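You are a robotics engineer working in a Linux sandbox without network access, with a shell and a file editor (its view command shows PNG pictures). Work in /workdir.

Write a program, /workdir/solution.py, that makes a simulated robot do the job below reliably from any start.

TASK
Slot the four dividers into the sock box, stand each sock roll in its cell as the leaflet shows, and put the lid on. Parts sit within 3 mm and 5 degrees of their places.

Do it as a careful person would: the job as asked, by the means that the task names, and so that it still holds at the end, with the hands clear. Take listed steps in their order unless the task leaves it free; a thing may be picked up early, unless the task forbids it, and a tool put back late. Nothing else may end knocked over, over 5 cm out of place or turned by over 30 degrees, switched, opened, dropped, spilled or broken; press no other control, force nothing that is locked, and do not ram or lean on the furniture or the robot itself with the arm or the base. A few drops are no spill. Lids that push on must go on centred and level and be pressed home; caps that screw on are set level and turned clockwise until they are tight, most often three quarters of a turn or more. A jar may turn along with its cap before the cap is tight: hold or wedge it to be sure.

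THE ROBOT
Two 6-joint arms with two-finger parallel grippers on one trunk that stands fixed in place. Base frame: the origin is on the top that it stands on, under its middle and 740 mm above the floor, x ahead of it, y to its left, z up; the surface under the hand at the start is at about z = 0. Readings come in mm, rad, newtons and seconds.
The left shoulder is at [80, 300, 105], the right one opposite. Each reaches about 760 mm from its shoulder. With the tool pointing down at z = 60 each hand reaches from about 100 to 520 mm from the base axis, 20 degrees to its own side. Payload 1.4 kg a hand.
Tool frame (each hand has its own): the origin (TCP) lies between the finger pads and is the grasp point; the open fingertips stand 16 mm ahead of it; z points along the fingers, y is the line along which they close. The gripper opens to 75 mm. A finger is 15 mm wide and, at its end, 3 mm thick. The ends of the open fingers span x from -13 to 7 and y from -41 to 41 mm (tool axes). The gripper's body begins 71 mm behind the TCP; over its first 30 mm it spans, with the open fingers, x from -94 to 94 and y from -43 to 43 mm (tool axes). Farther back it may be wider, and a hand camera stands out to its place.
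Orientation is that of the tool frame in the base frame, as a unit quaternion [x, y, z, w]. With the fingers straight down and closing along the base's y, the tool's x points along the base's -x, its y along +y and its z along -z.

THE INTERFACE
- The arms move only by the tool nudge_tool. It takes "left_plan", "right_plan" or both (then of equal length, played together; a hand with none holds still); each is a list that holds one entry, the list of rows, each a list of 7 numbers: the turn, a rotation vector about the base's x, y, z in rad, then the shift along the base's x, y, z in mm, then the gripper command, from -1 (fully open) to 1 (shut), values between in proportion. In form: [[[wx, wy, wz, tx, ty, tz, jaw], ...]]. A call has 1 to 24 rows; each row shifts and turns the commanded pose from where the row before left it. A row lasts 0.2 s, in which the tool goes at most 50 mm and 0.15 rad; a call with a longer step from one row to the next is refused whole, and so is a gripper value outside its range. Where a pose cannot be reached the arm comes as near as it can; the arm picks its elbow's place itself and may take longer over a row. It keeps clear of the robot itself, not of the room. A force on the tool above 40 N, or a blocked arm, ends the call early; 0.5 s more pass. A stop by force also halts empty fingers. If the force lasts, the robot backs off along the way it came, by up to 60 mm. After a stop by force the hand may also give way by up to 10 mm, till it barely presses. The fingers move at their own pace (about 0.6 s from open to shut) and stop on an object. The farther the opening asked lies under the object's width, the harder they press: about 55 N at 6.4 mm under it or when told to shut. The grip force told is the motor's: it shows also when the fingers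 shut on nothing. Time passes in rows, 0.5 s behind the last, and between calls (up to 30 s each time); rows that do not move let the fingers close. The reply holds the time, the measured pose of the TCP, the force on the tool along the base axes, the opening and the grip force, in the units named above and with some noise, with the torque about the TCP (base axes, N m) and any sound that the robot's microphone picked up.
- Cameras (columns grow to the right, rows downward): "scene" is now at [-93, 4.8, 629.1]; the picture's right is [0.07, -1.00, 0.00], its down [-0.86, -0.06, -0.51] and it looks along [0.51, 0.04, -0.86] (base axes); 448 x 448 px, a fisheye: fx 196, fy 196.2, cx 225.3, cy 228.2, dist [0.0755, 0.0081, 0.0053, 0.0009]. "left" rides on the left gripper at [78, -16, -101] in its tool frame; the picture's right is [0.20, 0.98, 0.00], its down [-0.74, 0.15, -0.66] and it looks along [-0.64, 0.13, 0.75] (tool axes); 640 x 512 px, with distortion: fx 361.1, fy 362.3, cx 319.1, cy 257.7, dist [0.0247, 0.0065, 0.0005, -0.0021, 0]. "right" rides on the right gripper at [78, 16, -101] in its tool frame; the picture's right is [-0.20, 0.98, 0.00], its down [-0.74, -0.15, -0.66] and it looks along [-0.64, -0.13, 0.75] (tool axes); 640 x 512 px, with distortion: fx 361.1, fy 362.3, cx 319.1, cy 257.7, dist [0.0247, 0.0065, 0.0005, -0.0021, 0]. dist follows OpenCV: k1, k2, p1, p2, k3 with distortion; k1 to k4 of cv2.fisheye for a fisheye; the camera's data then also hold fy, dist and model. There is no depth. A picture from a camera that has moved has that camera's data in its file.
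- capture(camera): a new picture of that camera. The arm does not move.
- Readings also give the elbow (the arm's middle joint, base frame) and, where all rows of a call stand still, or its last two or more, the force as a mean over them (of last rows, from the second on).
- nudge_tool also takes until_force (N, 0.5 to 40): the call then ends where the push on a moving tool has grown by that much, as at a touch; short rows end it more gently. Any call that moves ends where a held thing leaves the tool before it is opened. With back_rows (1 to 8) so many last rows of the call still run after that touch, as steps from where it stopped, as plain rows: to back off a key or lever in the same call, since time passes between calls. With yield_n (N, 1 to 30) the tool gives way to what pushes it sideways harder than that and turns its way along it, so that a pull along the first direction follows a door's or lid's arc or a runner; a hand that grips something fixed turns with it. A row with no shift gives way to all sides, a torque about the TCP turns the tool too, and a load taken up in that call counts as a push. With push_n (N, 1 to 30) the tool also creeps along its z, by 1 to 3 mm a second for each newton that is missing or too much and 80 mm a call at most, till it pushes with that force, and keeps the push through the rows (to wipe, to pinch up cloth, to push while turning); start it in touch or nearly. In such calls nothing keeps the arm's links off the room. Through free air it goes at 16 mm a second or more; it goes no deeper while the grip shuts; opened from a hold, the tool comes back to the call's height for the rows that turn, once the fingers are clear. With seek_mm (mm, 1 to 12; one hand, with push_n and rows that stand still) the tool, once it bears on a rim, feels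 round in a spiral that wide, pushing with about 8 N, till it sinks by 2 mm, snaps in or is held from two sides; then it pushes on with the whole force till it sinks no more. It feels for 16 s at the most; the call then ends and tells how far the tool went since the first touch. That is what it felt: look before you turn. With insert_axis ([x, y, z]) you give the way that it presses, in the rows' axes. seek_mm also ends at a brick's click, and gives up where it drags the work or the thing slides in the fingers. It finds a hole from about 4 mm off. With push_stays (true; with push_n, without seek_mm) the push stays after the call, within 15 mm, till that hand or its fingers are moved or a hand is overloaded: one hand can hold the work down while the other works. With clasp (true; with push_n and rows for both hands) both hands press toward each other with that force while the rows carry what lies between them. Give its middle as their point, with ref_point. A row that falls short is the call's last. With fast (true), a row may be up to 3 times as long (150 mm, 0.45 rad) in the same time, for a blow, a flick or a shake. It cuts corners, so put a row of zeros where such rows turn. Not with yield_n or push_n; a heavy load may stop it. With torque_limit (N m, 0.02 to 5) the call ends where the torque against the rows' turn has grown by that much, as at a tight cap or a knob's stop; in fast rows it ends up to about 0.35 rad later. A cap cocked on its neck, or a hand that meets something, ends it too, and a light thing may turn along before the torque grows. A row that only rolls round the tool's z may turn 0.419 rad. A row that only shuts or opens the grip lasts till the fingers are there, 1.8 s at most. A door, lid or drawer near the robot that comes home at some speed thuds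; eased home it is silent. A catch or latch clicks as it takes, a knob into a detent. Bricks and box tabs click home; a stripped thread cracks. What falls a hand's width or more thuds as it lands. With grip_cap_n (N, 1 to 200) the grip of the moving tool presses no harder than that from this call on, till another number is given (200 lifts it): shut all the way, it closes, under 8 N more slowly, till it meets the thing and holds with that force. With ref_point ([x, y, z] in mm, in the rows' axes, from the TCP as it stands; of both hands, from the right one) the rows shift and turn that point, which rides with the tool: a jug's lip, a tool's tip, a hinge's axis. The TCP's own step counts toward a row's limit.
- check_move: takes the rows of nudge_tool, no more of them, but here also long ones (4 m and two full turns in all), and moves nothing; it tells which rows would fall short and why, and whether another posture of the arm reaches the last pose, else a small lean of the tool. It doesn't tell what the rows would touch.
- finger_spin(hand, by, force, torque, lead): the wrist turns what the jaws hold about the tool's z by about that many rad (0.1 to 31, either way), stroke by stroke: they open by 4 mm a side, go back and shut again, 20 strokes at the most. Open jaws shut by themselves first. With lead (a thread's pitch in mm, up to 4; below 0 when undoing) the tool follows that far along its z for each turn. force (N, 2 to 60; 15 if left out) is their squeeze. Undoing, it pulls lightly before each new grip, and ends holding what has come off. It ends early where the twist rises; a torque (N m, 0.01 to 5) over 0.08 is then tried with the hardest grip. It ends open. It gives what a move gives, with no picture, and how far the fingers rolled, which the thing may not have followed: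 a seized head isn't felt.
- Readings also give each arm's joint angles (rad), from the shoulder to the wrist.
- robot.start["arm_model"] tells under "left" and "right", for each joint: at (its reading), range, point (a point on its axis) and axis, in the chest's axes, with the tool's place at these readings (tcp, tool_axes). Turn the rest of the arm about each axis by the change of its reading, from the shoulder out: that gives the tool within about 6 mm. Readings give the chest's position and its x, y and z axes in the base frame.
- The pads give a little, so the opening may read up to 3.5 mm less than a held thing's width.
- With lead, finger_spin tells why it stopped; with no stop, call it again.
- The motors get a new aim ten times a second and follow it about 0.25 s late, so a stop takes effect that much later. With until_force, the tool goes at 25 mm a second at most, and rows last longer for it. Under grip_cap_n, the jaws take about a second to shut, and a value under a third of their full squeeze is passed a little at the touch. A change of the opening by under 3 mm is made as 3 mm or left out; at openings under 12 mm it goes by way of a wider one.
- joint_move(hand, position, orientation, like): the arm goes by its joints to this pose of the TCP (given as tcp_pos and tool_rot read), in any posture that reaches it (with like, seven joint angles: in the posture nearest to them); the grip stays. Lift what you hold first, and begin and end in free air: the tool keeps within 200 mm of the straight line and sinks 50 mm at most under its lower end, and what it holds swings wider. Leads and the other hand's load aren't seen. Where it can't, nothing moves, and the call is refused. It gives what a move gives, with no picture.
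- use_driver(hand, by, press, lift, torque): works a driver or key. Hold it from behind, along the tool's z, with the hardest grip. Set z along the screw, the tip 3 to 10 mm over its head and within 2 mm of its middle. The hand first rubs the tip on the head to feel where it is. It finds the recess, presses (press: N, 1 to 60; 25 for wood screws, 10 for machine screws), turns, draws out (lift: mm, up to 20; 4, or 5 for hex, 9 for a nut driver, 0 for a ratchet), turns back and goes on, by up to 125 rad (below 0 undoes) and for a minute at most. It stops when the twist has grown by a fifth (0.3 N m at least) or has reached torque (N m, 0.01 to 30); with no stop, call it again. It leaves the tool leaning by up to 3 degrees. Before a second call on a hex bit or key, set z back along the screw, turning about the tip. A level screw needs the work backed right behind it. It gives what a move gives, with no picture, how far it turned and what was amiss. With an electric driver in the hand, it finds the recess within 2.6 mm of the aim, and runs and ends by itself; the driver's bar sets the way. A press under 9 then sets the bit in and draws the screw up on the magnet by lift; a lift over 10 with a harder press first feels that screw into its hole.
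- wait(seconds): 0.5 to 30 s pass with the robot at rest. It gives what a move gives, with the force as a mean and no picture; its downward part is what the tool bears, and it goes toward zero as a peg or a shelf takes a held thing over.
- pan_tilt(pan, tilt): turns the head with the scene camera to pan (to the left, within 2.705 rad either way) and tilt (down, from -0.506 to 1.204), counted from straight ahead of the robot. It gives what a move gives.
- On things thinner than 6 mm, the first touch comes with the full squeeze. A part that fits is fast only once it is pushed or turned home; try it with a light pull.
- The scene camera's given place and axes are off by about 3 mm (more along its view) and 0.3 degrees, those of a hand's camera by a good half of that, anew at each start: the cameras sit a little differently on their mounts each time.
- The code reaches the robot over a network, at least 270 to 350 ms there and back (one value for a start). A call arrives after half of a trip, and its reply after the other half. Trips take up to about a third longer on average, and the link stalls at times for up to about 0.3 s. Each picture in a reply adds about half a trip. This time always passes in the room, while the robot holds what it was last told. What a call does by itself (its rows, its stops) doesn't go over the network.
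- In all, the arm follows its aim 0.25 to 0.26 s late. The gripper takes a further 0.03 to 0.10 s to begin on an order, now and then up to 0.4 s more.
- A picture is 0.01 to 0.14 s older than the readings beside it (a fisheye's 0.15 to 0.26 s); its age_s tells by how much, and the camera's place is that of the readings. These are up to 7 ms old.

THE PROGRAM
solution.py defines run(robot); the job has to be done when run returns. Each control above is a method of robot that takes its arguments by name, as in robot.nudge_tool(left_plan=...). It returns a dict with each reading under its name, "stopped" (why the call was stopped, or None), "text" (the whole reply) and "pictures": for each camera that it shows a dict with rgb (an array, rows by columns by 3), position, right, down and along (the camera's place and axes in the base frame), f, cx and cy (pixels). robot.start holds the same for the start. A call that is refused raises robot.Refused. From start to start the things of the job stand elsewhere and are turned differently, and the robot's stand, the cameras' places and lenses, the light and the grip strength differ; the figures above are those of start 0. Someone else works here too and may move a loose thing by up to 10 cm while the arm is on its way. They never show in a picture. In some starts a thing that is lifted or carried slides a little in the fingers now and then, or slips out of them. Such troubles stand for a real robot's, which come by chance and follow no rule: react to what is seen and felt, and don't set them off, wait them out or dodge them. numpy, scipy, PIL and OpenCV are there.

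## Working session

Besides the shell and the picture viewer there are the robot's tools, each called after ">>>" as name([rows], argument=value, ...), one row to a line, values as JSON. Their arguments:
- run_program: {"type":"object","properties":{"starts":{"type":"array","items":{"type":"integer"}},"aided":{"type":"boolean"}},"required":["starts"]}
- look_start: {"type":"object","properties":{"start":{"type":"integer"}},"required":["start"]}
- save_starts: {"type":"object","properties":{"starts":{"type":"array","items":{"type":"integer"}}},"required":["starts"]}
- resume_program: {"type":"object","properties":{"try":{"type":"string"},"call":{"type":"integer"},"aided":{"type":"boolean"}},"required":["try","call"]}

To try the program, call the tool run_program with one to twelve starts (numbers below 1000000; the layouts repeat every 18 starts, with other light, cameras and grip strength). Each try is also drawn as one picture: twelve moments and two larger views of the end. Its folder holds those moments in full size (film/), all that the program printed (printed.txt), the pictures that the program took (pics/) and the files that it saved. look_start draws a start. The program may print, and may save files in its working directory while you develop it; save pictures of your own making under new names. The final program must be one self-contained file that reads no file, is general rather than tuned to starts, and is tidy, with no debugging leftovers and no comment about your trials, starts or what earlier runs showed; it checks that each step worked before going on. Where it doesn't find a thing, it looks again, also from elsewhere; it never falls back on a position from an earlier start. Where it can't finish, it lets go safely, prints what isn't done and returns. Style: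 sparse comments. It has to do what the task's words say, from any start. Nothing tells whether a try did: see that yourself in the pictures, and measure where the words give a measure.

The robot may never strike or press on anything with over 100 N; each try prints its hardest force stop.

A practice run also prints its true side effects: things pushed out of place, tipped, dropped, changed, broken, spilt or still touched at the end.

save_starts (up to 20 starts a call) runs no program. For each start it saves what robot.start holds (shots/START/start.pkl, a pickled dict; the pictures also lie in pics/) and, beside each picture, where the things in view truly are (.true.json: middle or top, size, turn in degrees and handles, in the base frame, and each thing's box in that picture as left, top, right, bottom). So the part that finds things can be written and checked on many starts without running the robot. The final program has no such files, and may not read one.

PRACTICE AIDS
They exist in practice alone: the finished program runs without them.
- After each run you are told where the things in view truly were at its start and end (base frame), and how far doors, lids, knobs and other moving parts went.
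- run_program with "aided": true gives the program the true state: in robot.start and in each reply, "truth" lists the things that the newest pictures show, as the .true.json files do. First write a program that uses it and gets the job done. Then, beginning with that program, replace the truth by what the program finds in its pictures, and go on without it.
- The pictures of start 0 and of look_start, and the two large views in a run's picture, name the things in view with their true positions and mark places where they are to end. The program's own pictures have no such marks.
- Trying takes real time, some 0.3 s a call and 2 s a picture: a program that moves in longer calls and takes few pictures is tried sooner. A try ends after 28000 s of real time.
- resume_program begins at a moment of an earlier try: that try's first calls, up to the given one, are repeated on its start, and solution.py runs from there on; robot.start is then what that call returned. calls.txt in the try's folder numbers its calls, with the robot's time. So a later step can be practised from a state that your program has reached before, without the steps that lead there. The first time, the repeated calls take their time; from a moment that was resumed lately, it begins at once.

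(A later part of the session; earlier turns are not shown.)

View /tmp/m216a.png

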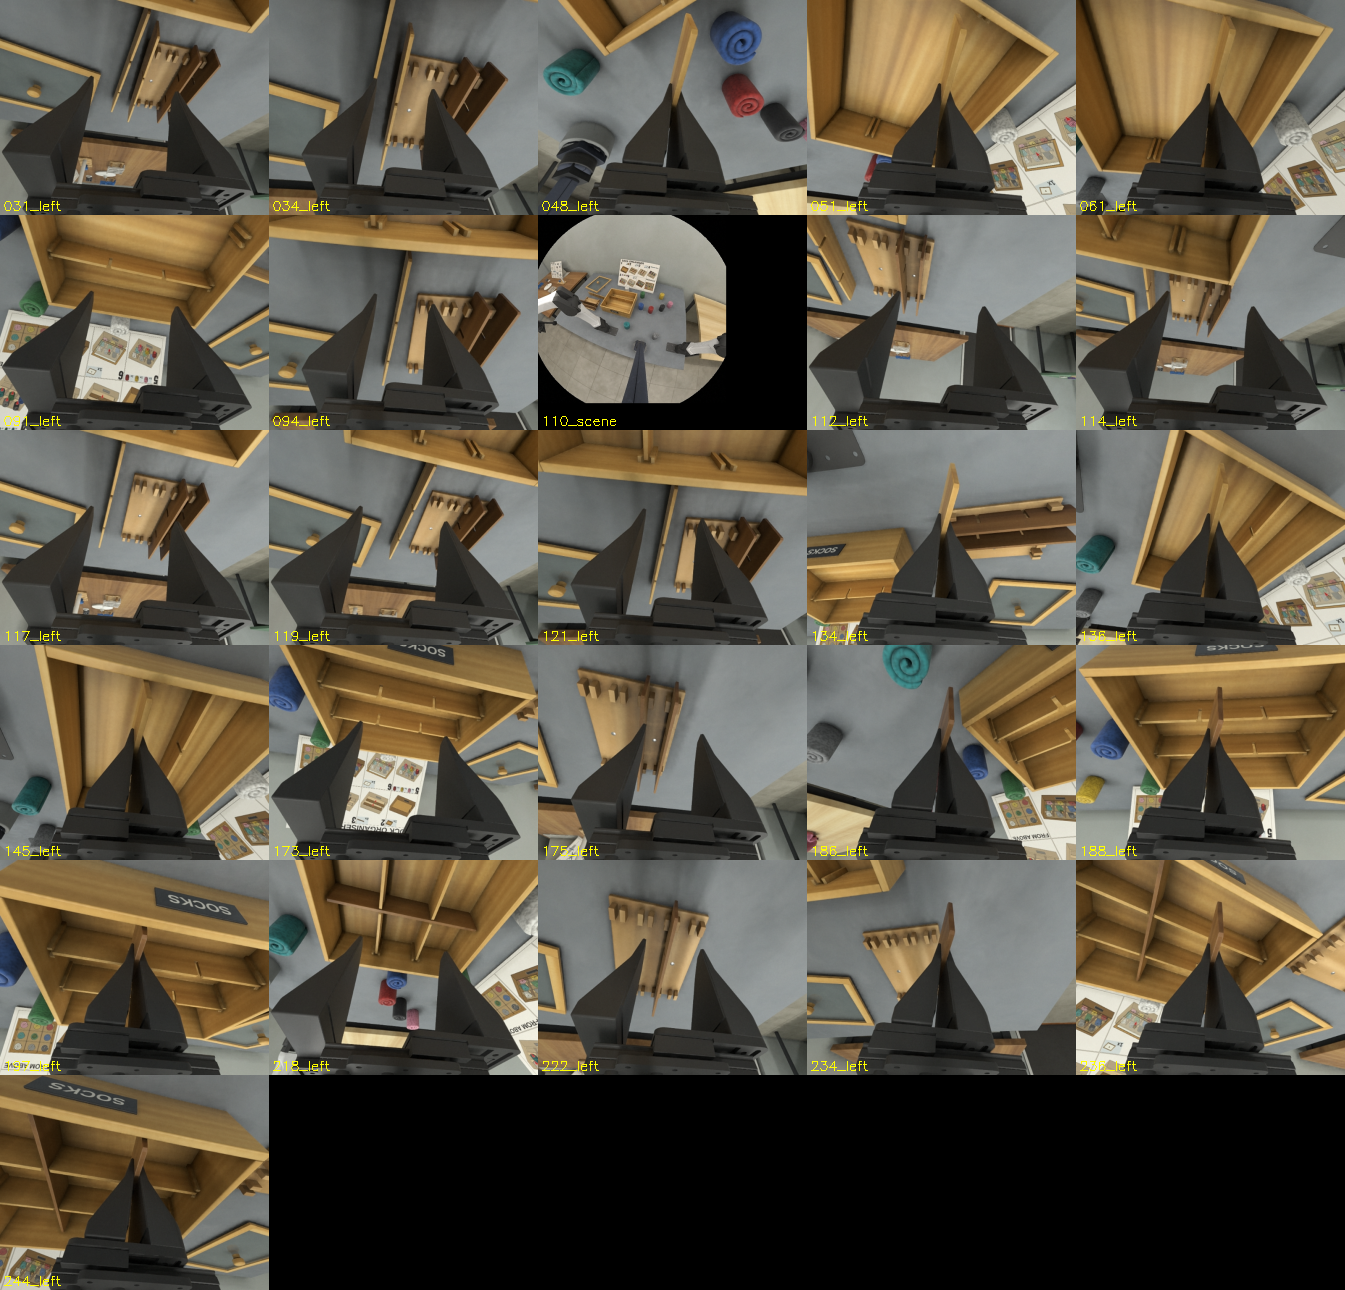

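View /tmp/m216.png

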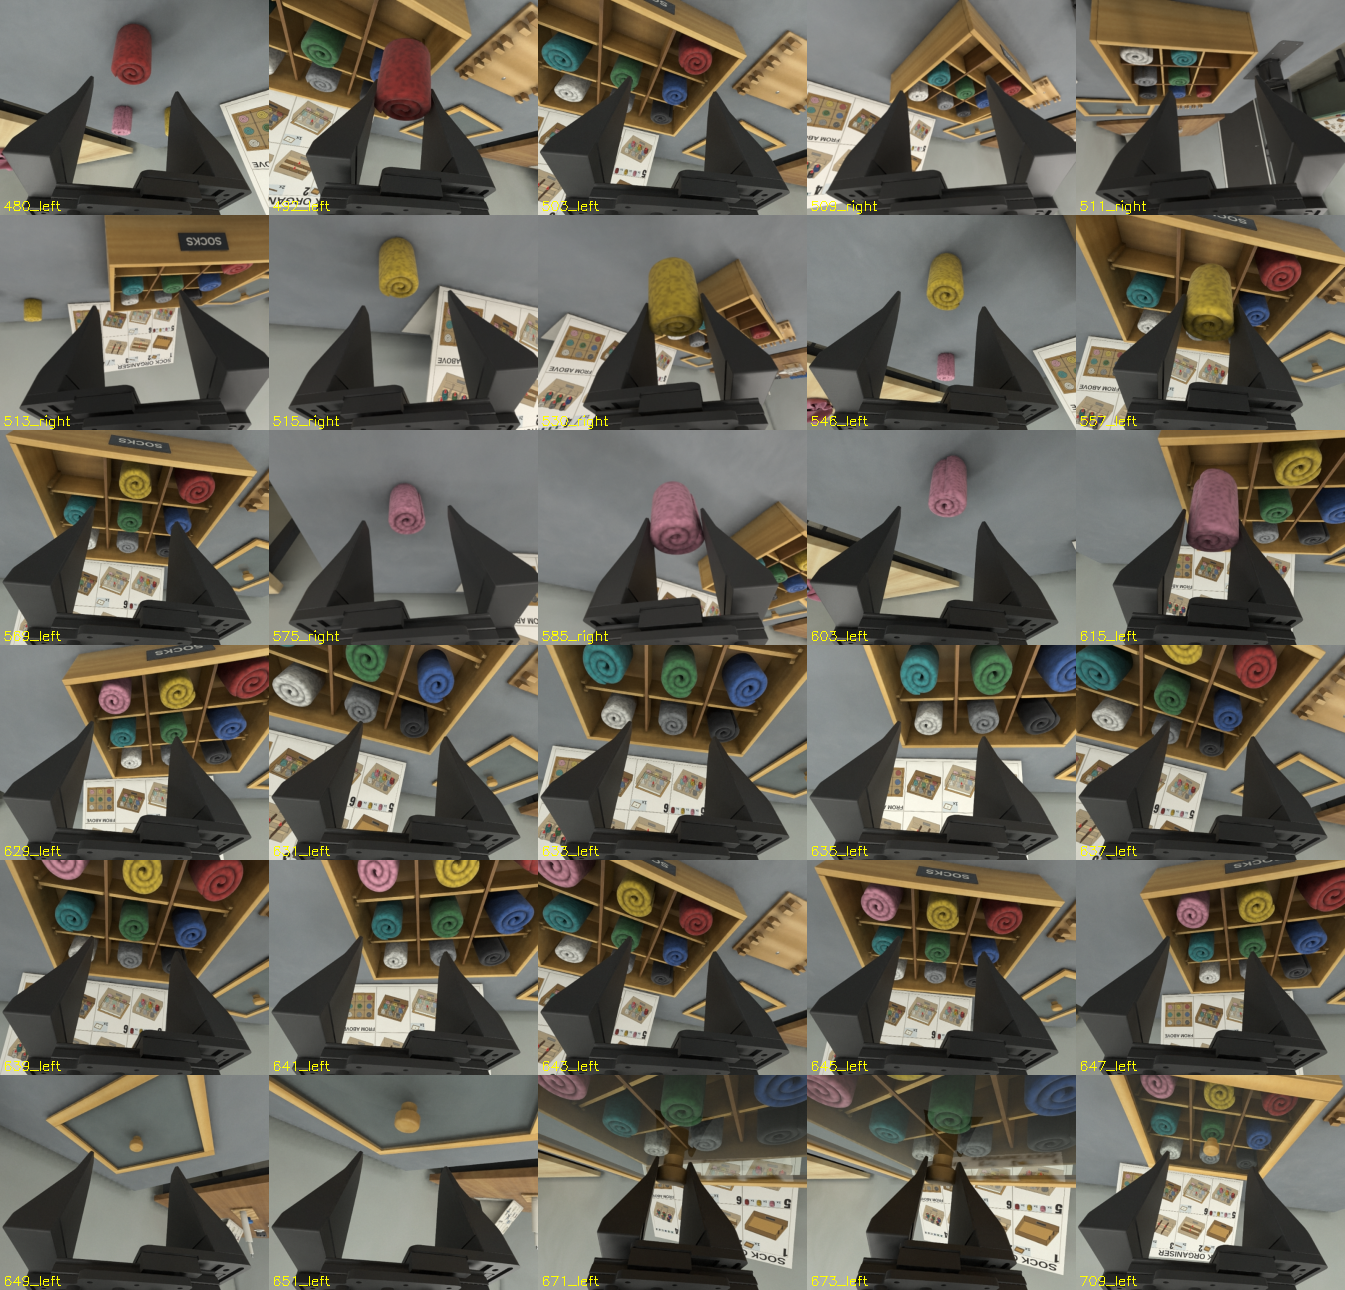

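>>> run_program(starts=[214,224,225,226,227,228,229,230,231,233,234,250], aided=false)

```text
start 214: the program ran to its end; ended at 782 s after 334 calls; force stops 0; side effects: none; picture: runs/066_start214/film.png
truly, at the start (base frame, mm): long divider middle [532.0, 444.0, 32.0], turned -135.0 degrees; short divider middle [484.0, 492.0, 32.0], turned -135.0 degrees; long divider middle [613.0, 428.0, 24.0], turned -119.0 degrees; short divider middle [508.0, 468.0, 32.0], turned -135.0 degrees; black sock roll middle [108.0, 87.0, 32.0], turned -92.0 degrees; grey sock roll middle [-61.0, -71.0, 32.0], turned -18.0 degrees; white sock roll middle [288.0, -30.0, 32.0], turned 155.0 degrees; blue sock roll middle [364.0, -90.0, 32.0], turned -143.0 degrees; green sock roll middle [221.0, -79.0, 32.0], turned 65.0 degrees; teal sock roll middle [201.0, -198.0, 32.0], turned 18.0 degrees; red sock roll middle [565.0, 136.0, 32.0], turned -159.0 degrees; yellow sock roll middle [20.0, 169.0, 32.0], turned 74.0 degrees; pink sock roll middle [123.0, -160.0, 32.0], turned 179.0 degrees; sock box lid middle [783.0, 250.0, 18.0], turned -20.0 degrees; leaflet middle [498.0, -181.0, 133.0], turned -134.0 degrees; sock box middle [357.0, 180.0, 40.0], turned -135.0 degrees
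truly, at the end (base frame, mm): long divider middle [383.0, 154.0, 30.0], turned -135.0 degrees; short divider middle [326.0, 149.0, 30.0], turned 135.0 degrees; long divider middle [331.0, 206.0, 30.0], turned -135.0 degrees; short divider middle [388.0, 211.0, 30.0], turned 135.0 degrees; black sock roll middle [471.0, 191.0, 38.0], turned -2.0 degrees; grey sock roll middle [79.0, -53.0, 24.0], turned 155.0 degrees; white sock roll middle [288.0, -30.0, 32.0], turned 155.0 degrees; blue sock roll middle [364.0, -90.0, 32.0], turned -143.0 degrees; green sock roll middle [221.0, -79.0, 32.0], turned 65.0 degrees; teal sock roll middle [201.0, -198.0, 32.0], turned 18.0 degrees; red sock roll middle [565.0, 136.0, 32.0], turned -159.0 degrees; yellow sock roll middle [20.0, 169.0, 32.0], turned 74.0 degrees; pink sock roll middle [123.0, -160.0, 32.0], turned 179.0 degrees; sock box lid middle [783.0, 250.0, 18.0], turned -20.0 degrees
Setback: left arm stopped: out of reach
Setback: left arm cannot reach
Setback: left arm cannot reach
Setback: left arm cannot reach
Setback: left arm cannot reach
Setback: left arm cannot reach
Setback: left arm cannot reach
Setback: left arm cannot reach
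Not done: grey roll, white roll, blue roll, green roll, teal roll, red roll, yellow roll, pink roll, box lid

start 224: the program ran to its end; ended at 1491 s after 743 calls; force stops 0; side effects: none; picture: runs/066_start224/film.png
truly, at the start (base frame, mm): long divider middle [338.0, 477.0, 24.0], turned -84.0 degrees; short divider middle [194.0, 490.0, 32.0], turned -90.0 degrees; long divider middle [296.0, 490.0, 32.0], turned -90.0 degrees; short divider middle [228.0, 490.0, 32.0], turned -90.0 degrees; black sock roll middle [336.0, -89.0, 32.0], turned 112.0 degrees; grey sock roll middle [95.0, -78.0, 32.0], turned 36.0 degrees; white sock roll middle [442.0, -179.0, 32.0], turned -41.0 degrees; blue sock roll middle [357.0, -320.0, 32.0], turned -75.0 degrees; green sock roll middle [345.0, -240.0, 32.0], turned 34.0 degrees; teal sock roll middle [515.0, 141.0, 32.0], turned 160.0 degrees; red sock roll middle [515.0, -17.0, 32.0], turned -106.0 degrees; yellow sock roll middle [306.0, -9.0, 32.0], turned -104.0 degrees; pink sock roll middle [143.0, 84.0, 32.0], turned 154.0 degrees; sock box lid middle [550.0, 552.0, 18.0], turned 140.0 degrees; sock box middle [325.0, 180.0, 40.0], turned -90.0 degrees; leaflet middle [675.0, 129.0, 133.0], turned -91.0 degrees
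truly, at the end (base frame, mm): long divider middle [288.0, 180.0, 30.0], turned 90.0 degrees; short divider middle [325.0, 136.0, 30.0], turned 180.0 degrees; long divider middle [362.0, 180.0, 30.0], turned 90.0 degrees; short divider middle [325.0, 224.0, 30.0], turned 180.0 degrees; black sock roll middle [398.0, 269.0, 38.0], turned -173.0 degrees; grey sock roll middle [400.0, 180.0, 38.0], turned 141.0 degrees; white sock roll middle [400.0, 92.0, 38.0], turned 4.0 degrees; blue sock roll middle [324.0, 269.0, 38.0], turned 75.0 degrees; green sock roll middle [324.0, 180.0, 38.0], turned -146.0 degrees; teal sock roll middle [325.0, 91.0, 38.0], turned 145.0 degrees; red sock roll middle [252.0, 269.0, 38.0], turned -76.0 degrees; yellow sock roll middle [251.0, 181.0, 38.0], turned -59.0 degrees; pink sock roll middle [252.0, 92.0, 38.0], turned -86.0 degrees; sock box lid middle [325.0, 180.0, 92.0], turned 90.0 degrees
The box is filled and shut.

start 225: the program ran to its end; ended at 1130 s after 580 calls; force stops 0; side effects: none; picture: runs/066_start225/film.png
truly, at the start (base frame, mm): long divider middle [157.0, 593.0, 24.0], turned -84.0 degrees; short divider middle [194.0, 590.0, 32.0], turned -90.0 degrees; long divider middle [296.0, 589.0, 32.0], turned -90.0 degrees; short divider middle [228.0, 590.0, 32.0], turned -90.0 degrees; black sock roll middle [338.0, -117.0, 32.0], turned 106.0 degrees; grey sock roll middle [256.0, -130.0, 32.0], turned -34.0 degrees; white sock roll middle [483.0, -50.0, 32.0], turned -110.0 degrees; blue sock roll middle [191.0, -43.0, 32.0], turned 16.0 degrees; green sock roll middle [391.0, -8.0, 32.0], turned -48.0 degrees; teal sock roll middle [347.0, 85.0, 32.0], turned 108.0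 degrees; red sock roll middle [167.0, 89.0, 32.0], turned -54.0 degrees; yellow sock roll middle [370.0, -226.0, 32.0], turned 24.0 degrees; pink sock roll middle [504.0, 179.0, 32.0], turned -148.0 degrees; sock box lid middle [459.0, 595.0, 18.0], turned -83.0 degrees; sock box middle [325.0, 280.0, 40.0], turned -90.0 degrees; leaflet middle [675.0, 159.0, 133.0], turned -88.0 degrees
truly, at the end (base frame, mm): long divider middle [288.0, 280.0, 30.0], turned -90.0 degrees; short divider middle [325.0, 236.0, 30.0], turned -180.0 degrees; long divider middle [362.0, 280.0, 30.0], turned -90.0 degrees; short divider middle [325.0, 324.0, 30.0], turned -180.0 degrees; black sock roll middle [399.0, 368.0, 38.0], turned -135.0 degrees; grey sock roll middle [400.0, 280.0, 38.0], turned 27.0 degrees; white sock roll middle [400.0, 192.0, 38.0], turned -65.0 degrees; blue sock roll middle [325.0, 367.0, 38.0], turned 32.0 degrees; green sock roll middle [325.0, 279.0, 38.0], turned -3.0 degrees; teal sock roll middle [325.0, 191.0, 38.0], turned 124.0 degrees; red sock roll middle [252.0, 368.0, 38.0], turned -23.0 degrees; yellow sock roll middle [251.0, 280.0, 38.0], turned -169.0 degrees; pink sock roll middle [252.0, 192.0, 38.0], turned -147.0 degrees; sock box lid middle [325.0, 280.0, 92.0], turned -90.0 degrees
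The box is filled and shut.

start 226: the program ran to its end; ended at 1419 s after 719 calls; force stops 0; side effects: none; picture: runs/066_start226/film.png
truly, at the start (base frame, mm): long divider middle [330.0, 601.0, 24.0], turned -84.0 degrees; short divider middle [194.0, 590.0, 32.0], turned -90.0 degrees; long divider middle [296.0, 590.0, 32.0], turned -90.0 degrees; short divider middle [228.0, 590.0, 32.0], turned -90.0 degrees; black sock roll middle [172.0, 91.0, 32.0], turned 50.0 degrees; grey sock roll middle [272.0, -90.0, 32.0], turned 95.0 degrees; white sock roll middle [435.0, -2.0, 32.0], turned 104.0 degrees; blue sock roll middle [200.0, -3.0, 32.0], turned -44.0 degrees; green sock roll middle [348.0, -252.0, 32.0], turned 132.0 degrees; teal sock roll middle [332.0, 36.0, 32.0], turned 160.0 degrees; red sock roll middle [497.0, 181.0, 32.0], turned -23.0 degrees; yellow sock roll middle [474.0, -131.0, 32.0], turned -42.0 degrees; pink sock roll middle [63.0, -155.0, 32.0], turned 103.0 degrees; sock box lid middle [536.0, 694.0, 18.0], turned 162.0 degrees; sock box middle [325.0, 280.0, 40.0], turned -90.0 degrees; leaflet middle [675.0, 229.0, 133.0], turned -88.0 degrees
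truly, at the end (base frame, mm): long divider middle [289.0, 281.0, 30.0], turned 90.0 degrees; short divider middle [326.0, 237.0, 30.0], turned 180.0 degrees; long divider middle [363.0, 281.0, 30.0], turned 90.0 degrees; short divider middle [326.0, 325.0, 30.0], turned -180.0 degrees; black sock roll middle [399.0, 369.0, 38.0], turned 170.0 degrees; grey sock roll middle [400.0, 280.0, 38.0], turned 155.0 degrees; white sock roll middle [400.0, 193.0, 38.0], turned 135.0 degrees; blue sock roll middle [326.0, 368.0, 38.0], turned 77.0 degrees; green sock roll middle [325.0, 279.0, 38.0], turned -62.0 degrees; teal sock roll middle [325.0, 192.0, 38.0], turned 161.0 degrees; red sock roll middle [252.0, 369.0, 38.0], turned 7.0 degrees; yellow sock roll middle [251.0, 280.0, 38.0], turned 78.0 degrees; pink sock roll middle [251.0, 191.0, 38.0], turned -166.0 degrees; sock box lid middle [326.0, 280.0, 92.0], turned 90.0 degrees
The box is filled and shut.

start 227: the program ran to its end; ended at 1493 s after 742 calls; force stops 0; side effects: none; picture: runs/066_start227/film.png
truly, at the start (base frame, mm): long divider middle [346.0, 539.0, 24.0], turned -84.0 degrees; short divider middle [194.0, 540.0, 32.0], turned -90.0 degrees; long divider middle [296.0, 540.0, 32.0], turned -90.0 degrees; short divider middle [228.0, 540.0, 32.0], turned -90.0 degrees; black sock roll middle [185.0, 2.0, 32.0], turned 30.0 degrees; grey sock roll middle [143.0, 143.0, 32.0], turned 52.0 degrees; white sock roll middle [492.0, 205.0, 32.0], turned 101.0 degrees; blue sock roll middle [276.0, 24.0, 32.0], turned -54.0 degrees; green sock roll middle [426.0, -205.0, 32.0], turned 54.0 degrees; teal sock roll middle [264.0, -136.0, 32.0], turned 127.0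 degrees; red sock roll middle [127.0, -218.0, 32.0], turned -57.0 degrees; yellow sock roll middle [86.0, -90.0, 32.0], turned -78.0 degrees; pink sock roll middle [425.0, -120.0, 32.0], turned 94.0 degrees; sock box lid middle [524.0, 545.0, 18.0], turned 85.0 degrees; sock box middle [325.0, 230.0, 40.0], turned -90.0 degrees; leaflet middle [659.0, 146.0, 133.0], turned -90.0 degrees
truly, at the end (base frame, mm): long divider middle [289.0, 230.0, 30.0], turned 90.0 degrees; short divider middle [326.0, 187.0, 30.0], turned -180.0 degrees; long divider middle [363.0, 230.0, 30.0], turned 90.0 degrees; short divider middle [326.0, 274.0, 30.0], turned 180.0 degrees; black sock roll middle [398.0, 318.0, 38.0], turned 121.0 degrees; grey sock roll middle [399.0, 229.0, 38.0], turned 81.0 degrees; white sock roll middle [399.0, 142.0, 38.0], turned 72.0 degrees; blue sock roll middle [325.0, 319.0, 38.0], turned -38.0 degrees; green sock roll middle [324.0, 230.0, 38.0], turned -141.0 degrees; teal sock roll middle [326.0, 141.0, 38.0], turned 143.0 degrees; red sock roll middle [251.0, 318.0, 38.0], turned 124.0 degrees; yellow sock roll middle [251.0, 230.0, 38.0], turned 13.0 degrees; pink sock roll middle [251.0, 142.0, 38.0], turned -160.0 degrees; sock box lid middle [325.0, 230.0, 92.0], turned 90.0 degrees
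The box is filled and shut.

start 228: the program ran to its end; ended at 1726 s after 852 calls; force stops 0; side effects: none; picture: runs/066_start228/film.png
truly, at the start (base frame, mm): long divider middle [262.0, 490.0, 32.0], turned -90.0 degrees; short divider middle [194.0, 490.0, 32.0], turned -90.0 degrees; long divider middle [157.0, 491.0, 24.0], turned -92.0 degrees; short divider middle [228.0, 490.0, 32.0], turned -90.0 degrees; black sock roll middle [293.0, -5.0, 32.0], turned 154.0 degrees; grey sock roll middle [362.0, -195.0, 32.0], turned -162.0 degrees; white sock roll middle [464.0, 2.0, 32.0], turned 94.0 degrees; blue sock roll middle [386.0, -300.0, 32.0], turned -34.0 degrees; green sock roll middle [521.0, -259.0, 32.0], turned -139.0 degrees; teal sock roll middle [246.0, -116.0, 32.0], turned 81.0 degrees; red sock roll middle [498.0, 267.0, 32.0], turned 111.0 degrees; yellow sock roll middle [329.0, -96.0, 32.0], turned -103.0 degrees; pink sock roll middle [494.0, -117.0, 32.0], turned -122.0 degrees; sock box lid middle [590.0, 507.0, 18.0], turned 84.0 degrees; sock box middle [325.0, 180.0, 40.0], turned -90.0 degrees; leaflet middle [674.0, 120.0, 133.0], turned -90.0 degrees
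truly, at the end (base frame, mm): long divider middle [289.0, 180.0, 30.0], turned 90.0 degrees; short divider middle [326.0, 136.0, 30.0], turned 180.0 degrees; long divider middle [363.0, 180.0, 30.0], turned 90.0 degrees; short divider middle [326.0, 224.0, 30.0], turned 180.0 degrees; black sock roll middle [400.0, 268.0, 38.0], turned -87.0 degrees; grey sock roll middle [400.0, 180.0, 38.0], turned -101.0 degrees; white sock roll middle [399.0, 93.0, 38.0], turned 124.0 degrees; blue sock roll middle [325.0, 268.0, 38.0], turned 118.0 degrees; green sock roll middle [325.0, 180.0, 38.0], turned 56.0 degrees; teal sock roll middle [326.0, 91.0, 38.0], turned 97.0 degrees; red sock roll middle [252.0, 267.0, 38.0], turned 126.0 degrees; yellow sock roll middle [252.0, 180.0, 38.0], turned -42.0 degrees; pink sock roll middle [251.0, 92.0, 38.0], turned 74.0 degrees; sock box lid middle [325.0, 180.0, 92.0], turned 90.0 degrees
Setback: the blue roll is not where it was
The box is filled and shut.

start 229: the program ran to its end; ended at 1230 s after 631 calls; force stops 0; side effects: none; picture: runs/066_start229/film.png
truly, at the start (base frame, mm): long divider middle [138.0, 542.0, 24.0], turned -95.0 degrees; short divider middle [194.0, 590.0, 32.0], turned -90.0 degrees; long divider middle [334.0, 623.0, 24.0], turned -84.0 degrees; short divider middle [228.0, 590.0, 32.0], turned -90.0 degrees; black sock roll middle [237.0, -58.0, 32.0], turned -150.0 degrees; grey sock roll middle [111.0, -71.0, 32.0], turned 86.0 degrees; white sock roll middle [446.0, 74.0, 32.0], turned -89.0 degrees; blue sock roll middle [360.0, -131.0, 32.0], turned 72.0 degrees; green sock roll middle [581.0, -108.0, 32.0], turned -8.0 degrees; teal sock roll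 middle [212.0, 85.0, 32.0], turned 91.0 degrees; red sock roll middle [492.0, 152.0, 32.0], turned 2.0 degrees; yellow sock roll middle [328.0, 50.0, 32.0], turned 86.0 degrees; pink sock roll middle [490.0, -241.0, 32.0], turned 104.0 degrees; sock box lid middle [578.0, 638.0, 18.0], turned -139.0 degrees; sock box middle [325.0, 280.0, 40.0], turned -90.0 degrees; leaflet middle [648.0, 196.0, 133.0], turned -91.0 degrees
truly, at the end (base frame, mm): long divider middle [363.0, 281.0, 30.0], turned -90.0 degrees; short divider middle [326.0, 236.0, 30.0], turned 180.0 degrees; long divider middle [289.0, 281.0, 30.0], turned -90.0 degrees; short divider middle [326.0, 325.0, 30.0], turned 180.0 degrees; black sock roll middle [398.0, 368.0, 38.0], turned -59.0 degrees; grey sock roll middle [398.0, 280.0, 38.0], turned 161.0 degrees; white sock roll middle [400.0, 192.0, 38.0], turned -104.0 degrees; blue sock roll middle [326.0, 368.0, 38.0], turned 162.0 degrees; green sock roll middle [324.0, 281.0, 38.0], turned 114.0 degrees; teal sock roll middle [324.0, 192.0, 38.0], turned 122.0 degrees; red sock roll middle [252.0, 368.0, 38.0], turned 32.0 degrees; yellow sock roll middle [252.0, 280.0, 38.0], turned 131.0 degrees; pink sock roll middle [250.0, 193.0, 38.0], turned -106.0 degrees; sock box lid middle [325.0, 280.0, 92.0], turned -90.0 degrees
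The box is filled and shut.

start 230: the program ran to its end; ended at 1246 s after 631 calls; force stops 0; side effects: none; picture: runs/066_start230/film.png
truly, at the start (base frame, mm): long divider middle [262.0, 540.0, 32.0], turned -90.0 degrees; short divider middle [194.0, 540.0, 32.0], turned -90.0 degrees; long divider middle [304.0, 535.0, 32.0], turned -85.0 degrees; short divider middle [228.0, 540.0, 32.0], turned -90.0 degrees; black sock roll middle [76.0, -110.0, 32.0], turned -137.0 degrees; grey sock roll middle [108.0, 81.0, 32.0], turned 9.0 degrees; white sock roll middle [369.0, -121.0, 32.0], turned 33.0 degrees; blue sock roll middle [201.0, 4.0, 32.0], turned -144.0 degrees; green sock roll middle [487.0, -216.0, 32.0], turned -130.0 degrees; teal sock roll middle [387.0, -12.0, 32.0], turned -133.0 degrees; red sock roll middle [503.0, 192.0, 32.0], turned -5.0 degrees; yellow sock roll middle [204.0, -86.0, 32.0], turned -48.0 degrees; pink sock roll middle [482.0, 115.0, 32.0], turned 87.0 degrees; sock box lid middle [517.0, 628.0, 18.0], turned 34.0 degrees; sock box middle [325.0, 230.0, 40.0], turned -90.0 degrees; leaflet middle [660.0, 157.0, 133.0], turned -87.0 degrees
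truly, at the end (base frame, mm): long divider middle [363.0, 231.0, 30.0], turned 90.0 degrees; short divider middle [326.0, 187.0, 30.0], turned 180.0 degrees; long divider middle [289.0, 231.0, 30.0], turned 90.0 degrees; short divider middle [326.0, 274.0, 30.0], turned 180.0 degrees; black sock roll middle [399.0, 317.0, 38.0], turned 14.0 degrees; grey sock roll middle [399.0, 229.0, 38.0], turned 84.0 degrees; white sock roll middle [400.0, 142.0, 38.0], turned 63.0 degrees; blue sock roll middle [325.0, 318.0, 38.0], turned -38.0 degrees; green sock roll middle [325.0, 230.0, 38.0], turned -81.0 degrees; teal sock roll middle [326.0, 141.0, 38.0], turned -133.0 degrees; red sock roll middle [251.0, 318.0, 38.0], turned 25.0 degrees; yellow sock roll middle [251.0, 231.0, 38.0], turned 28.0 degrees; pink sock roll middle [251.0, 141.0, 38.0], turned 87.0 degrees; sock box lid middle [325.0, 230.0, 92.0], turned -90.0 degrees
Setback: the green roll is not where it was
The box is filled and shut.

start 231: the program ran to its end; ended at 1573 s after 757 calls; force stops 0; side effects: none; picture: runs/066_start231/film.png
truly, at the start (base frame, mm): long divider middle [157.0, 405.0, 24.0], turned -86.0 degrees; short divider middle [194.0, 390.0, 32.0], turned -90.0 degrees; long divider middle [336.0, 369.0, 24.0], turned -91.0 degrees; short divider middle [228.0, 390.0, 32.0], turned -90.0 degrees; black sock roll middle [296.0, -205.0, 32.0], turned -151.0 degrees; grey sock roll middle [606.0, -298.0, 32.0], turned 142.0 degrees; white sock roll middle [316.0, -321.0, 32.0], turned 142.0 degrees; blue sock roll middle [460.0, -338.0, 32.0], turned 119.0 degrees; green sock roll middle [460.0, -131.0, 32.0], turned 101.0 degrees; teal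 sock roll middle [243.0, -108.0, 32.0], turned 99.0 degrees; red sock roll middle [503.0, 113.0, 32.0], turned 26.0 degrees; yellow sock roll middle [26.0, -136.0, 32.0], turned 26.0 degrees; pink sock roll middle [159.0, 70.0, 32.0], turned 161.0 degrees; sock box lid middle [527.0, 430.0, 18.0], turned 100.0 degrees; sock box middle [325.0, 80.0, 40.0], turned -90.0 degrees; leaflet middle [674.0, 20.0, 133.0], turned -90.0 degrees
truly, at the end (base frame, mm): long divider middle [288.0, 80.0, 30.0], turned 90.0 degrees; short divider middle [326.0, 124.0, 30.0], turned 180.0 degrees; long divider middle [362.0, 80.0, 30.0], turned 90.0 degrees; short divider middle [325.0, 36.0, 30.0], turned 180.0 degrees; black sock roll middle [399.0, 168.0, 38.0], turned -1.0 degrees; grey sock roll middle [398.0, 81.0, 38.0], turned 22.0 degrees; white sock roll middle [398.0, -7.0, 38.0], turned -82.0 degrees; blue sock roll middle [324.0, 170.0, 38.0], turned -60.0 degrees; green sock roll middle [324.0, 81.0, 38.0], turned -124.0 degrees; teal sock roll middle [325.0, -7.0, 38.0], turned 129.0 degrees; red sock roll middle [251.0, 168.0, 38.0], turned 56.0 degrees; yellow sock roll middle [252.0, 80.0, 38.0], turned 131.0 degrees; pink sock roll middle [253.0, -7.0, 38.0], turned 162.0 degrees; sock box lid middle [325.0, 80.0, 92.0], turned 90.0 degrees
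The box is filled and shut.

start 233: the program ran to its end; ended at 1402 s after 748 calls; force stops 0; side effects: none; picture: runs/066_start233/film.png
truly, at the start (base frame, mm): long divider middle [262.0, 580.0, 32.0], turned -90.0 degrees; short divider middle [194.0, 590.0, 32.0], turned -90.0 degrees; long divider middle [327.0, 594.0, 24.0], turned -91.0 degrees; short divider middle [228.0, 590.0, 32.0], turned -90.0 degrees; black sock roll middle [296.0, -39.0, 32.0], turned -79.0 degrees; grey sock roll middle [218.0, -90.0, 32.0], turned 119.0 degrees; white sock roll middle [502.0, 199.0, 32.0], turned -99.0 degrees; blue sock roll middle [370.0, -199.0, 32.0], turned -148.0 degrees; green sock roll middle [493.0, -82.0, 32.0], turned -79.0 degrees; teal sock roll middle [267.0, 93.0, 32.0], turned 153.0 degrees; red sock roll middle [385.0, 24.0, 32.0], turned -103.0 degrees; yellow sock roll middle [145.0, 239.0, 32.0], turned 23.0 degrees; pink sock roll middle [80.0, 97.0, 32.0], turned -115.0 degrees; sock box lid middle [490.0, 688.0, 18.0], turned -83.0 degrees; sock box middle [325.0, 280.0, 40.0], turned -90.0 degrees; leaflet middle [667.0, 194.0, 133.0], turned -92.0 degrees
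truly, at the end (base frame, mm): long divider middle [289.0, 280.0, 30.0], turned -90.0 degrees; short divider middle [326.0, 236.0, 30.0], turned -180.0 degrees; long divider middle [363.0, 281.0, 30.0], turned -90.0 degrees; short divider middle [326.0, 325.0, 30.0], turned -180.0 degrees; black sock roll middle [398.0, 368.0, 38.0], turned -4.0 degrees; grey sock roll middle [399.0, 281.0, 38.0], turned 179.0 degrees; white sock roll middle [400.0, 191.0, 38.0], turned -113.0 degrees; blue sock roll middle [326.0, 369.0, 38.0], turned -43.0 degrees; green sock roll middle [325.0, 281.0, 38.0], turned -5.0 degrees; teal sock roll middle [326.0, 192.0, 38.0], turned -176.0 degrees; red sock roll middle [251.0, 368.0, 38.0], turned -43.0 degrees; yellow sock roll middle [251.0, 279.0, 38.0], turned 23.0 degrees; pink sock roll middle [251.0, 192.0, 38.0], turned -10.0 degrees; sock box lid middle [326.0, 280.0, 92.0], turned -90.0 degrees
The box is filled and shut.

start 234: the program ran to its end; ended at 1347 s after 690 calls; force stops 0; side effects: none; picture: runs/066_start234/film.png
truly, at the start (base frame, mm): long divider middle [343.0, 561.0, 24.0], turned -97.0 degrees; short divider middle [194.0, 590.0, 32.0], turned -90.0 degrees; long divider middle [308.0, 587.0, 32.0], turned -90.0 degrees; short divider middle [228.0, 590.0, 32.0], turned -90.0 degrees; black sock roll middle [381.0, -106.0, 32.0], turned 164.0 degrees; grey sock roll middle [108.0, -95.0, 32.0], turned -12.0 degrees; white sock roll middle [511.0, 271.0, 32.0], turned 48.0 degrees; blue sock roll middle [340.0, 82.0, 32.0], turned 107.0 degrees; green sock roll middle [481.0, 101.0, 32.0], turned -173.0 degrees; teal sock roll middle [128.0, 141.0, 32.0],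 turned 153.0 degrees; red sock roll middle [331.0, -13.0, 32.0], turned 38.0 degrees; yellow sock roll middle [529.0, -90.0, 32.0], turned 135.0 degrees; pink sock roll middle [442.0, -182.0, 32.0], turned -91.0 degrees; sock box lid middle [552.0, 682.0, 18.0], turned -12.0 degrees; sock box middle [325.0, 280.0, 40.0], turned -90.0 degrees; leaflet middle [670.0, 206.0, 133.0], turned -92.0 degrees
truly, at the end (base frame, mm): long divider middle [288.0, 281.0, 30.0], turned 90.0 degrees; short divider middle [325.0, 237.0, 30.0], turned 180.0 degrees; long divider middle [362.0, 281.0, 30.0], turned 90.0 degrees; short divider middle [326.0, 325.0, 30.0], turned -180.0 degrees; black sock roll middle [399.0, 368.0, 38.0], turned -61.0 degrees; grey sock roll middle [399.0, 280.0, 38.0], turned 78.0 degrees; white sock roll middle [399.0, 192.0, 38.0], turned 3.0 degrees; blue sock roll middle [326.0, 369.0, 38.0], turned -147.0 degrees; green sock roll middle [325.0, 279.0, 38.0], turned -144.0 degrees; teal sock roll middle [326.0, 191.0, 38.0], turned 153.0 degrees; red sock roll middle [252.0, 369.0, 38.0], turned 113.0 degrees; yellow sock roll middle [251.0, 280.0, 38.0], turned -104.0 degrees; pink sock roll middle [252.0, 191.0, 38.0], turned 17.0 degrees; sock box lid middle [325.0, 280.0, 92.0], turned -90.0 degrees
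The box is filled and shut.

start 250: the program ran to its end; ended at 1656 s after 814 calls; force stops 0; side effects: none; picture: runs/066_start250/film.png
truly, at the start (base frame, mm): long divider middle [532.0, 444.0, 32.0], turned -135.0 degrees; short divider middle [484.0, 492.0, 32.0], turned -135.0 degrees; long divider middle [613.0, 428.0, 24.0], turned -119.0 degrees; short divider middle [508.0, 468.0, 32.0], turned -135.0 degrees; black sock roll middle [108.0, 87.0, 32.0], turned -92.0 degrees; grey sock roll middle [-61.0, -71.0, 32.0], turned -18.0 degrees; white sock roll middle [288.0, -30.0, 32.0], turned 155.0 degrees; blue sock roll middle [364.0, -90.0, 32.0], turned -143.0 degrees; green sock roll middle [221.0, -79.0, 32.0], turned 65.0 degrees; teal sock roll middle [201.0, -198.0, 32.0], turned 18.0 degrees; red sock roll middle [565.0, 136.0, 32.0], turned -159.0 degrees; yellow sock roll middle [20.0, 169.0, 32.0], turned 74.0 degrees; pink sock roll middle [123.0, -160.0, 32.0], turned 179.0 degrees; sock box lid middle [783.0, 250.0, 18.0], turned -20.0 degrees; leaflet middle [498.0, -181.0, 133.0], turned -134.0 degrees; sock box middle [357.0, 180.0, 40.0], turned -135.0 degrees
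truly, at the end (base frame, mm): long divider middle [383.0, 154.0, 30.0], turned -135.0 degrees; short divider middle [326.0, 149.0, 30.0], turned 135.0 degrees; long divider middle [331.0, 206.0, 30.0], turned -135.0 degrees; short divider middle [388.0, 211.0, 30.0], turned 135.0 degrees; black sock roll middle [472.0, 189.0, 38.0], turned -2.0 degrees; grey sock roll middle [411.0, 127.0, 38.0], turned 147.0 degrees; white sock roll middle [347.0, 67.0, 38.0], turned -159.0 degrees; blue sock roll middle [419.0, 241.0, 38.0], turned -82.0 degrees; green sock roll middle [358.0, 179.0, 38.0], turned 126.0 degrees; teal sock roll middle [294.0, 116.0, 38.0], turned 18.0 degrees; red sock roll middle [368.0, 294.0, 38.0], turned -159.0 degrees; yellow sock roll middle [305.0, 232.0, 38.0], turned 134.0 degrees; pink sock roll middle [243.0, 170.0, 38.0], turned -151.0 degrees; sock box lid middle [357.0, 180.0, 92.0], turned -135.0 degrees
The box is filled and shut.
```

View /workdir/runs/066_start214/film.png

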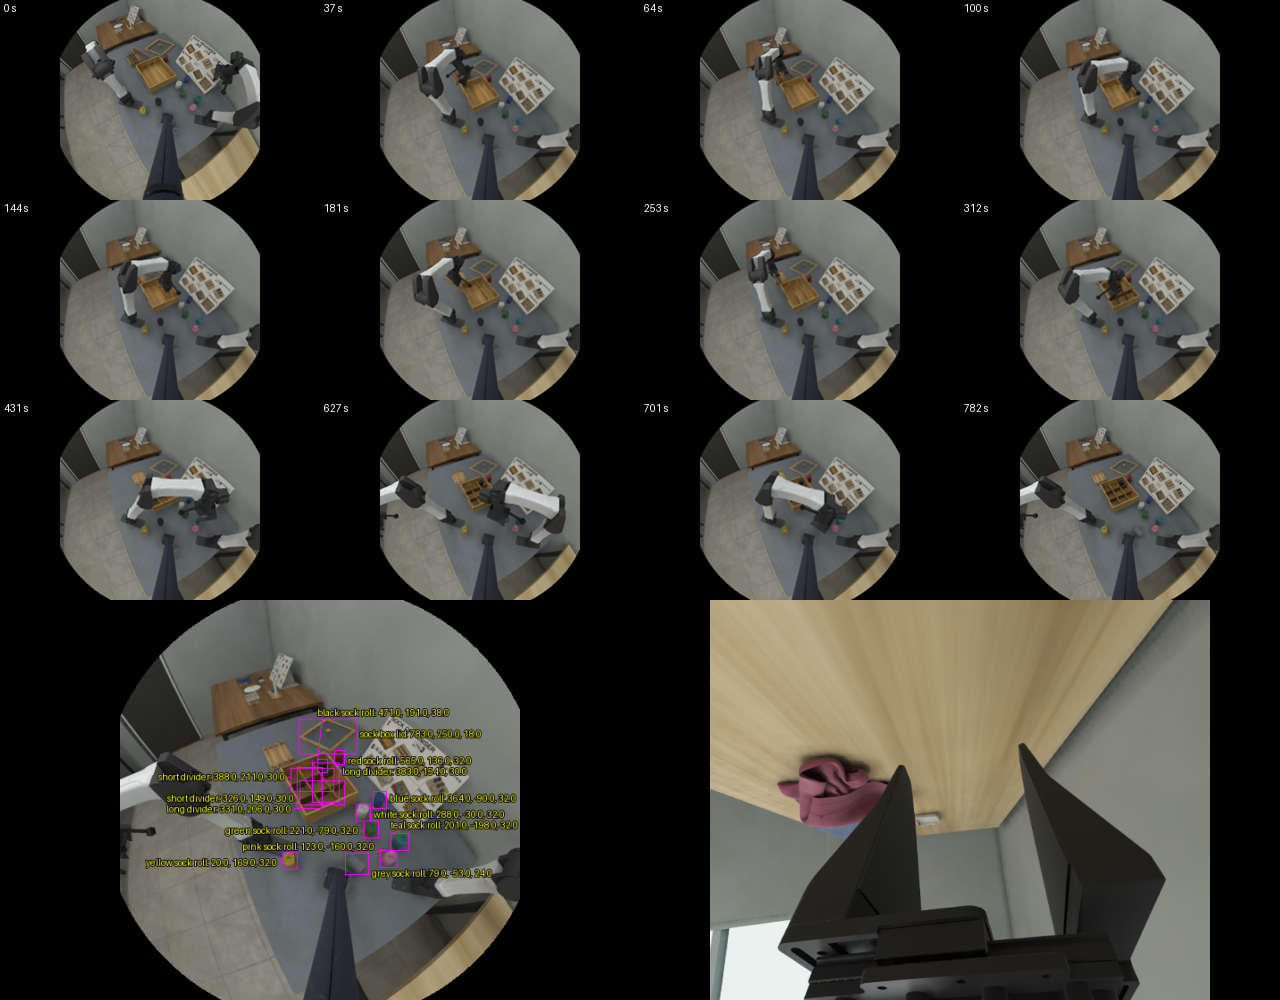

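```bash
cd /workdir && ls runs/066_start214/pics | grep png | tr '\n' ' '; echo; sed -n '255,340p' runs/066_start214/calls.txt | tr '\n' ';'
```

```text
000_left.png 000_right.png 000_scene.png 008_scene.png 012_left.png 015_left.png 018_left.png 021_left.png 025_left.png 027_left.png 030_left.png 032_left.png 035_left.png 048_left.png 050_left.png 061_left.png 091_left.png 094_left.png 113_left.png 115_left.png 124_left.png 152_left.png 154_left.png 177_left.png 179_left.png 188_left.png 209_left.png 211_left.png 222_left.png 224_left.png 233_left.png 254_left.png 256_left.png 258_left.png 260_left.png 262_left.png 265_left.png 267_left.png 269_left.png 275_right.png 277_right.png 279_right.png 282_right.png 288_left.png 290_left.png 300_left.png 317_left.png 324_right.png 334_right.png 351_left.png 
255 527.8 s nudge_tool;256 528.1 s capture;257 531.2 s nudge_tool;258 532.8 s nudge_tool;259 534.4 s nudge_tool;260 536.1 s nudge_tool;261 537.9 s nudge_tool;262 539.5 s nudge_tool;263 541.2 s nudge_tool;264 542.8 s nudge_tool;265 544.4 s nudge_tool;266 546.0 s nudge_tool;267 547.7 s nudge_tool;268 548.9 s nudge_tool;269 550.5 s nudge_tool;270 553.2 s nudge_tool;271 555.4 s nudge_tool;272 555.7 s capture;273 562.8 s nudge_tool;274 564.9 s nudge_tool;275 595.5 s nudge_tool;276 601.1 s nudge_tool;277 604.1 s nudge_tool;278 604.4 s capture;279 606.0 s nudge_tool;280 607.6 s nudge_tool;281 609.6 s nudge_tool;282 611.8 s nudge_tool;283 613.1 s nudge_tool;284 614.7 s nudge_tool;285 617.3 s nudge_tool;286 626.8 s nudge_tool;287 627.1 s capture;288 631.0 s nudge_tool;289 632.6 s nudge_tool;290 634.3 s nudge_tool;291 636.1 s nudge_tool;292 637.7 s nudge_tool;293 639.3 s nudge_tool;294 641.0 s nudge_tool;295 642.6 s nudge_tool;296 643.8 s nudge_tool;297 645.4 s nudge_tool;298 648.1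 s nudge_tool;299 658.1 s nudge_tool;300 662.1 s nudge_tool;301 668.4 s nudge_tool;302 672.6 s nudge_tool;303 673.0 s capture;304 674.5 s nudge_tool;305 676.1 s nudge_tool;306 681.9 s nudge_tool;307 686.9 s nudge_tool;308 692.5 s nudge_tool;309 695.3 s nudge_tool;310 701.0 s nudge_tool;311 703.6 s nudge_tool;312 709.2 s nudge_tool;313 710.9 s nudge_tool;314 716.5 s nudge_tool;315 719.1 s nudge_tool;316 724.7 s nudge_tool;317 729.2 s nudge_tool;318 734.8 s nudge_tool;319 740.4 s nudge_tool;320 746.0 s nudge_tool;321 751.7 s nudge_tool;322 754.1 s nudge_tool;323 755.9 s wait;324 757.8 s wait;325 759.6 s wait;326 761.5 s wait;327 763.3 s wait;328 765.2 s wait;329 767.0 s wait;330 768.9 s wait;331 774.6 s nudge_tool;332 779.4 s nudge_tool;333 780.5 s joint_move;334 782.3 s wait;
```

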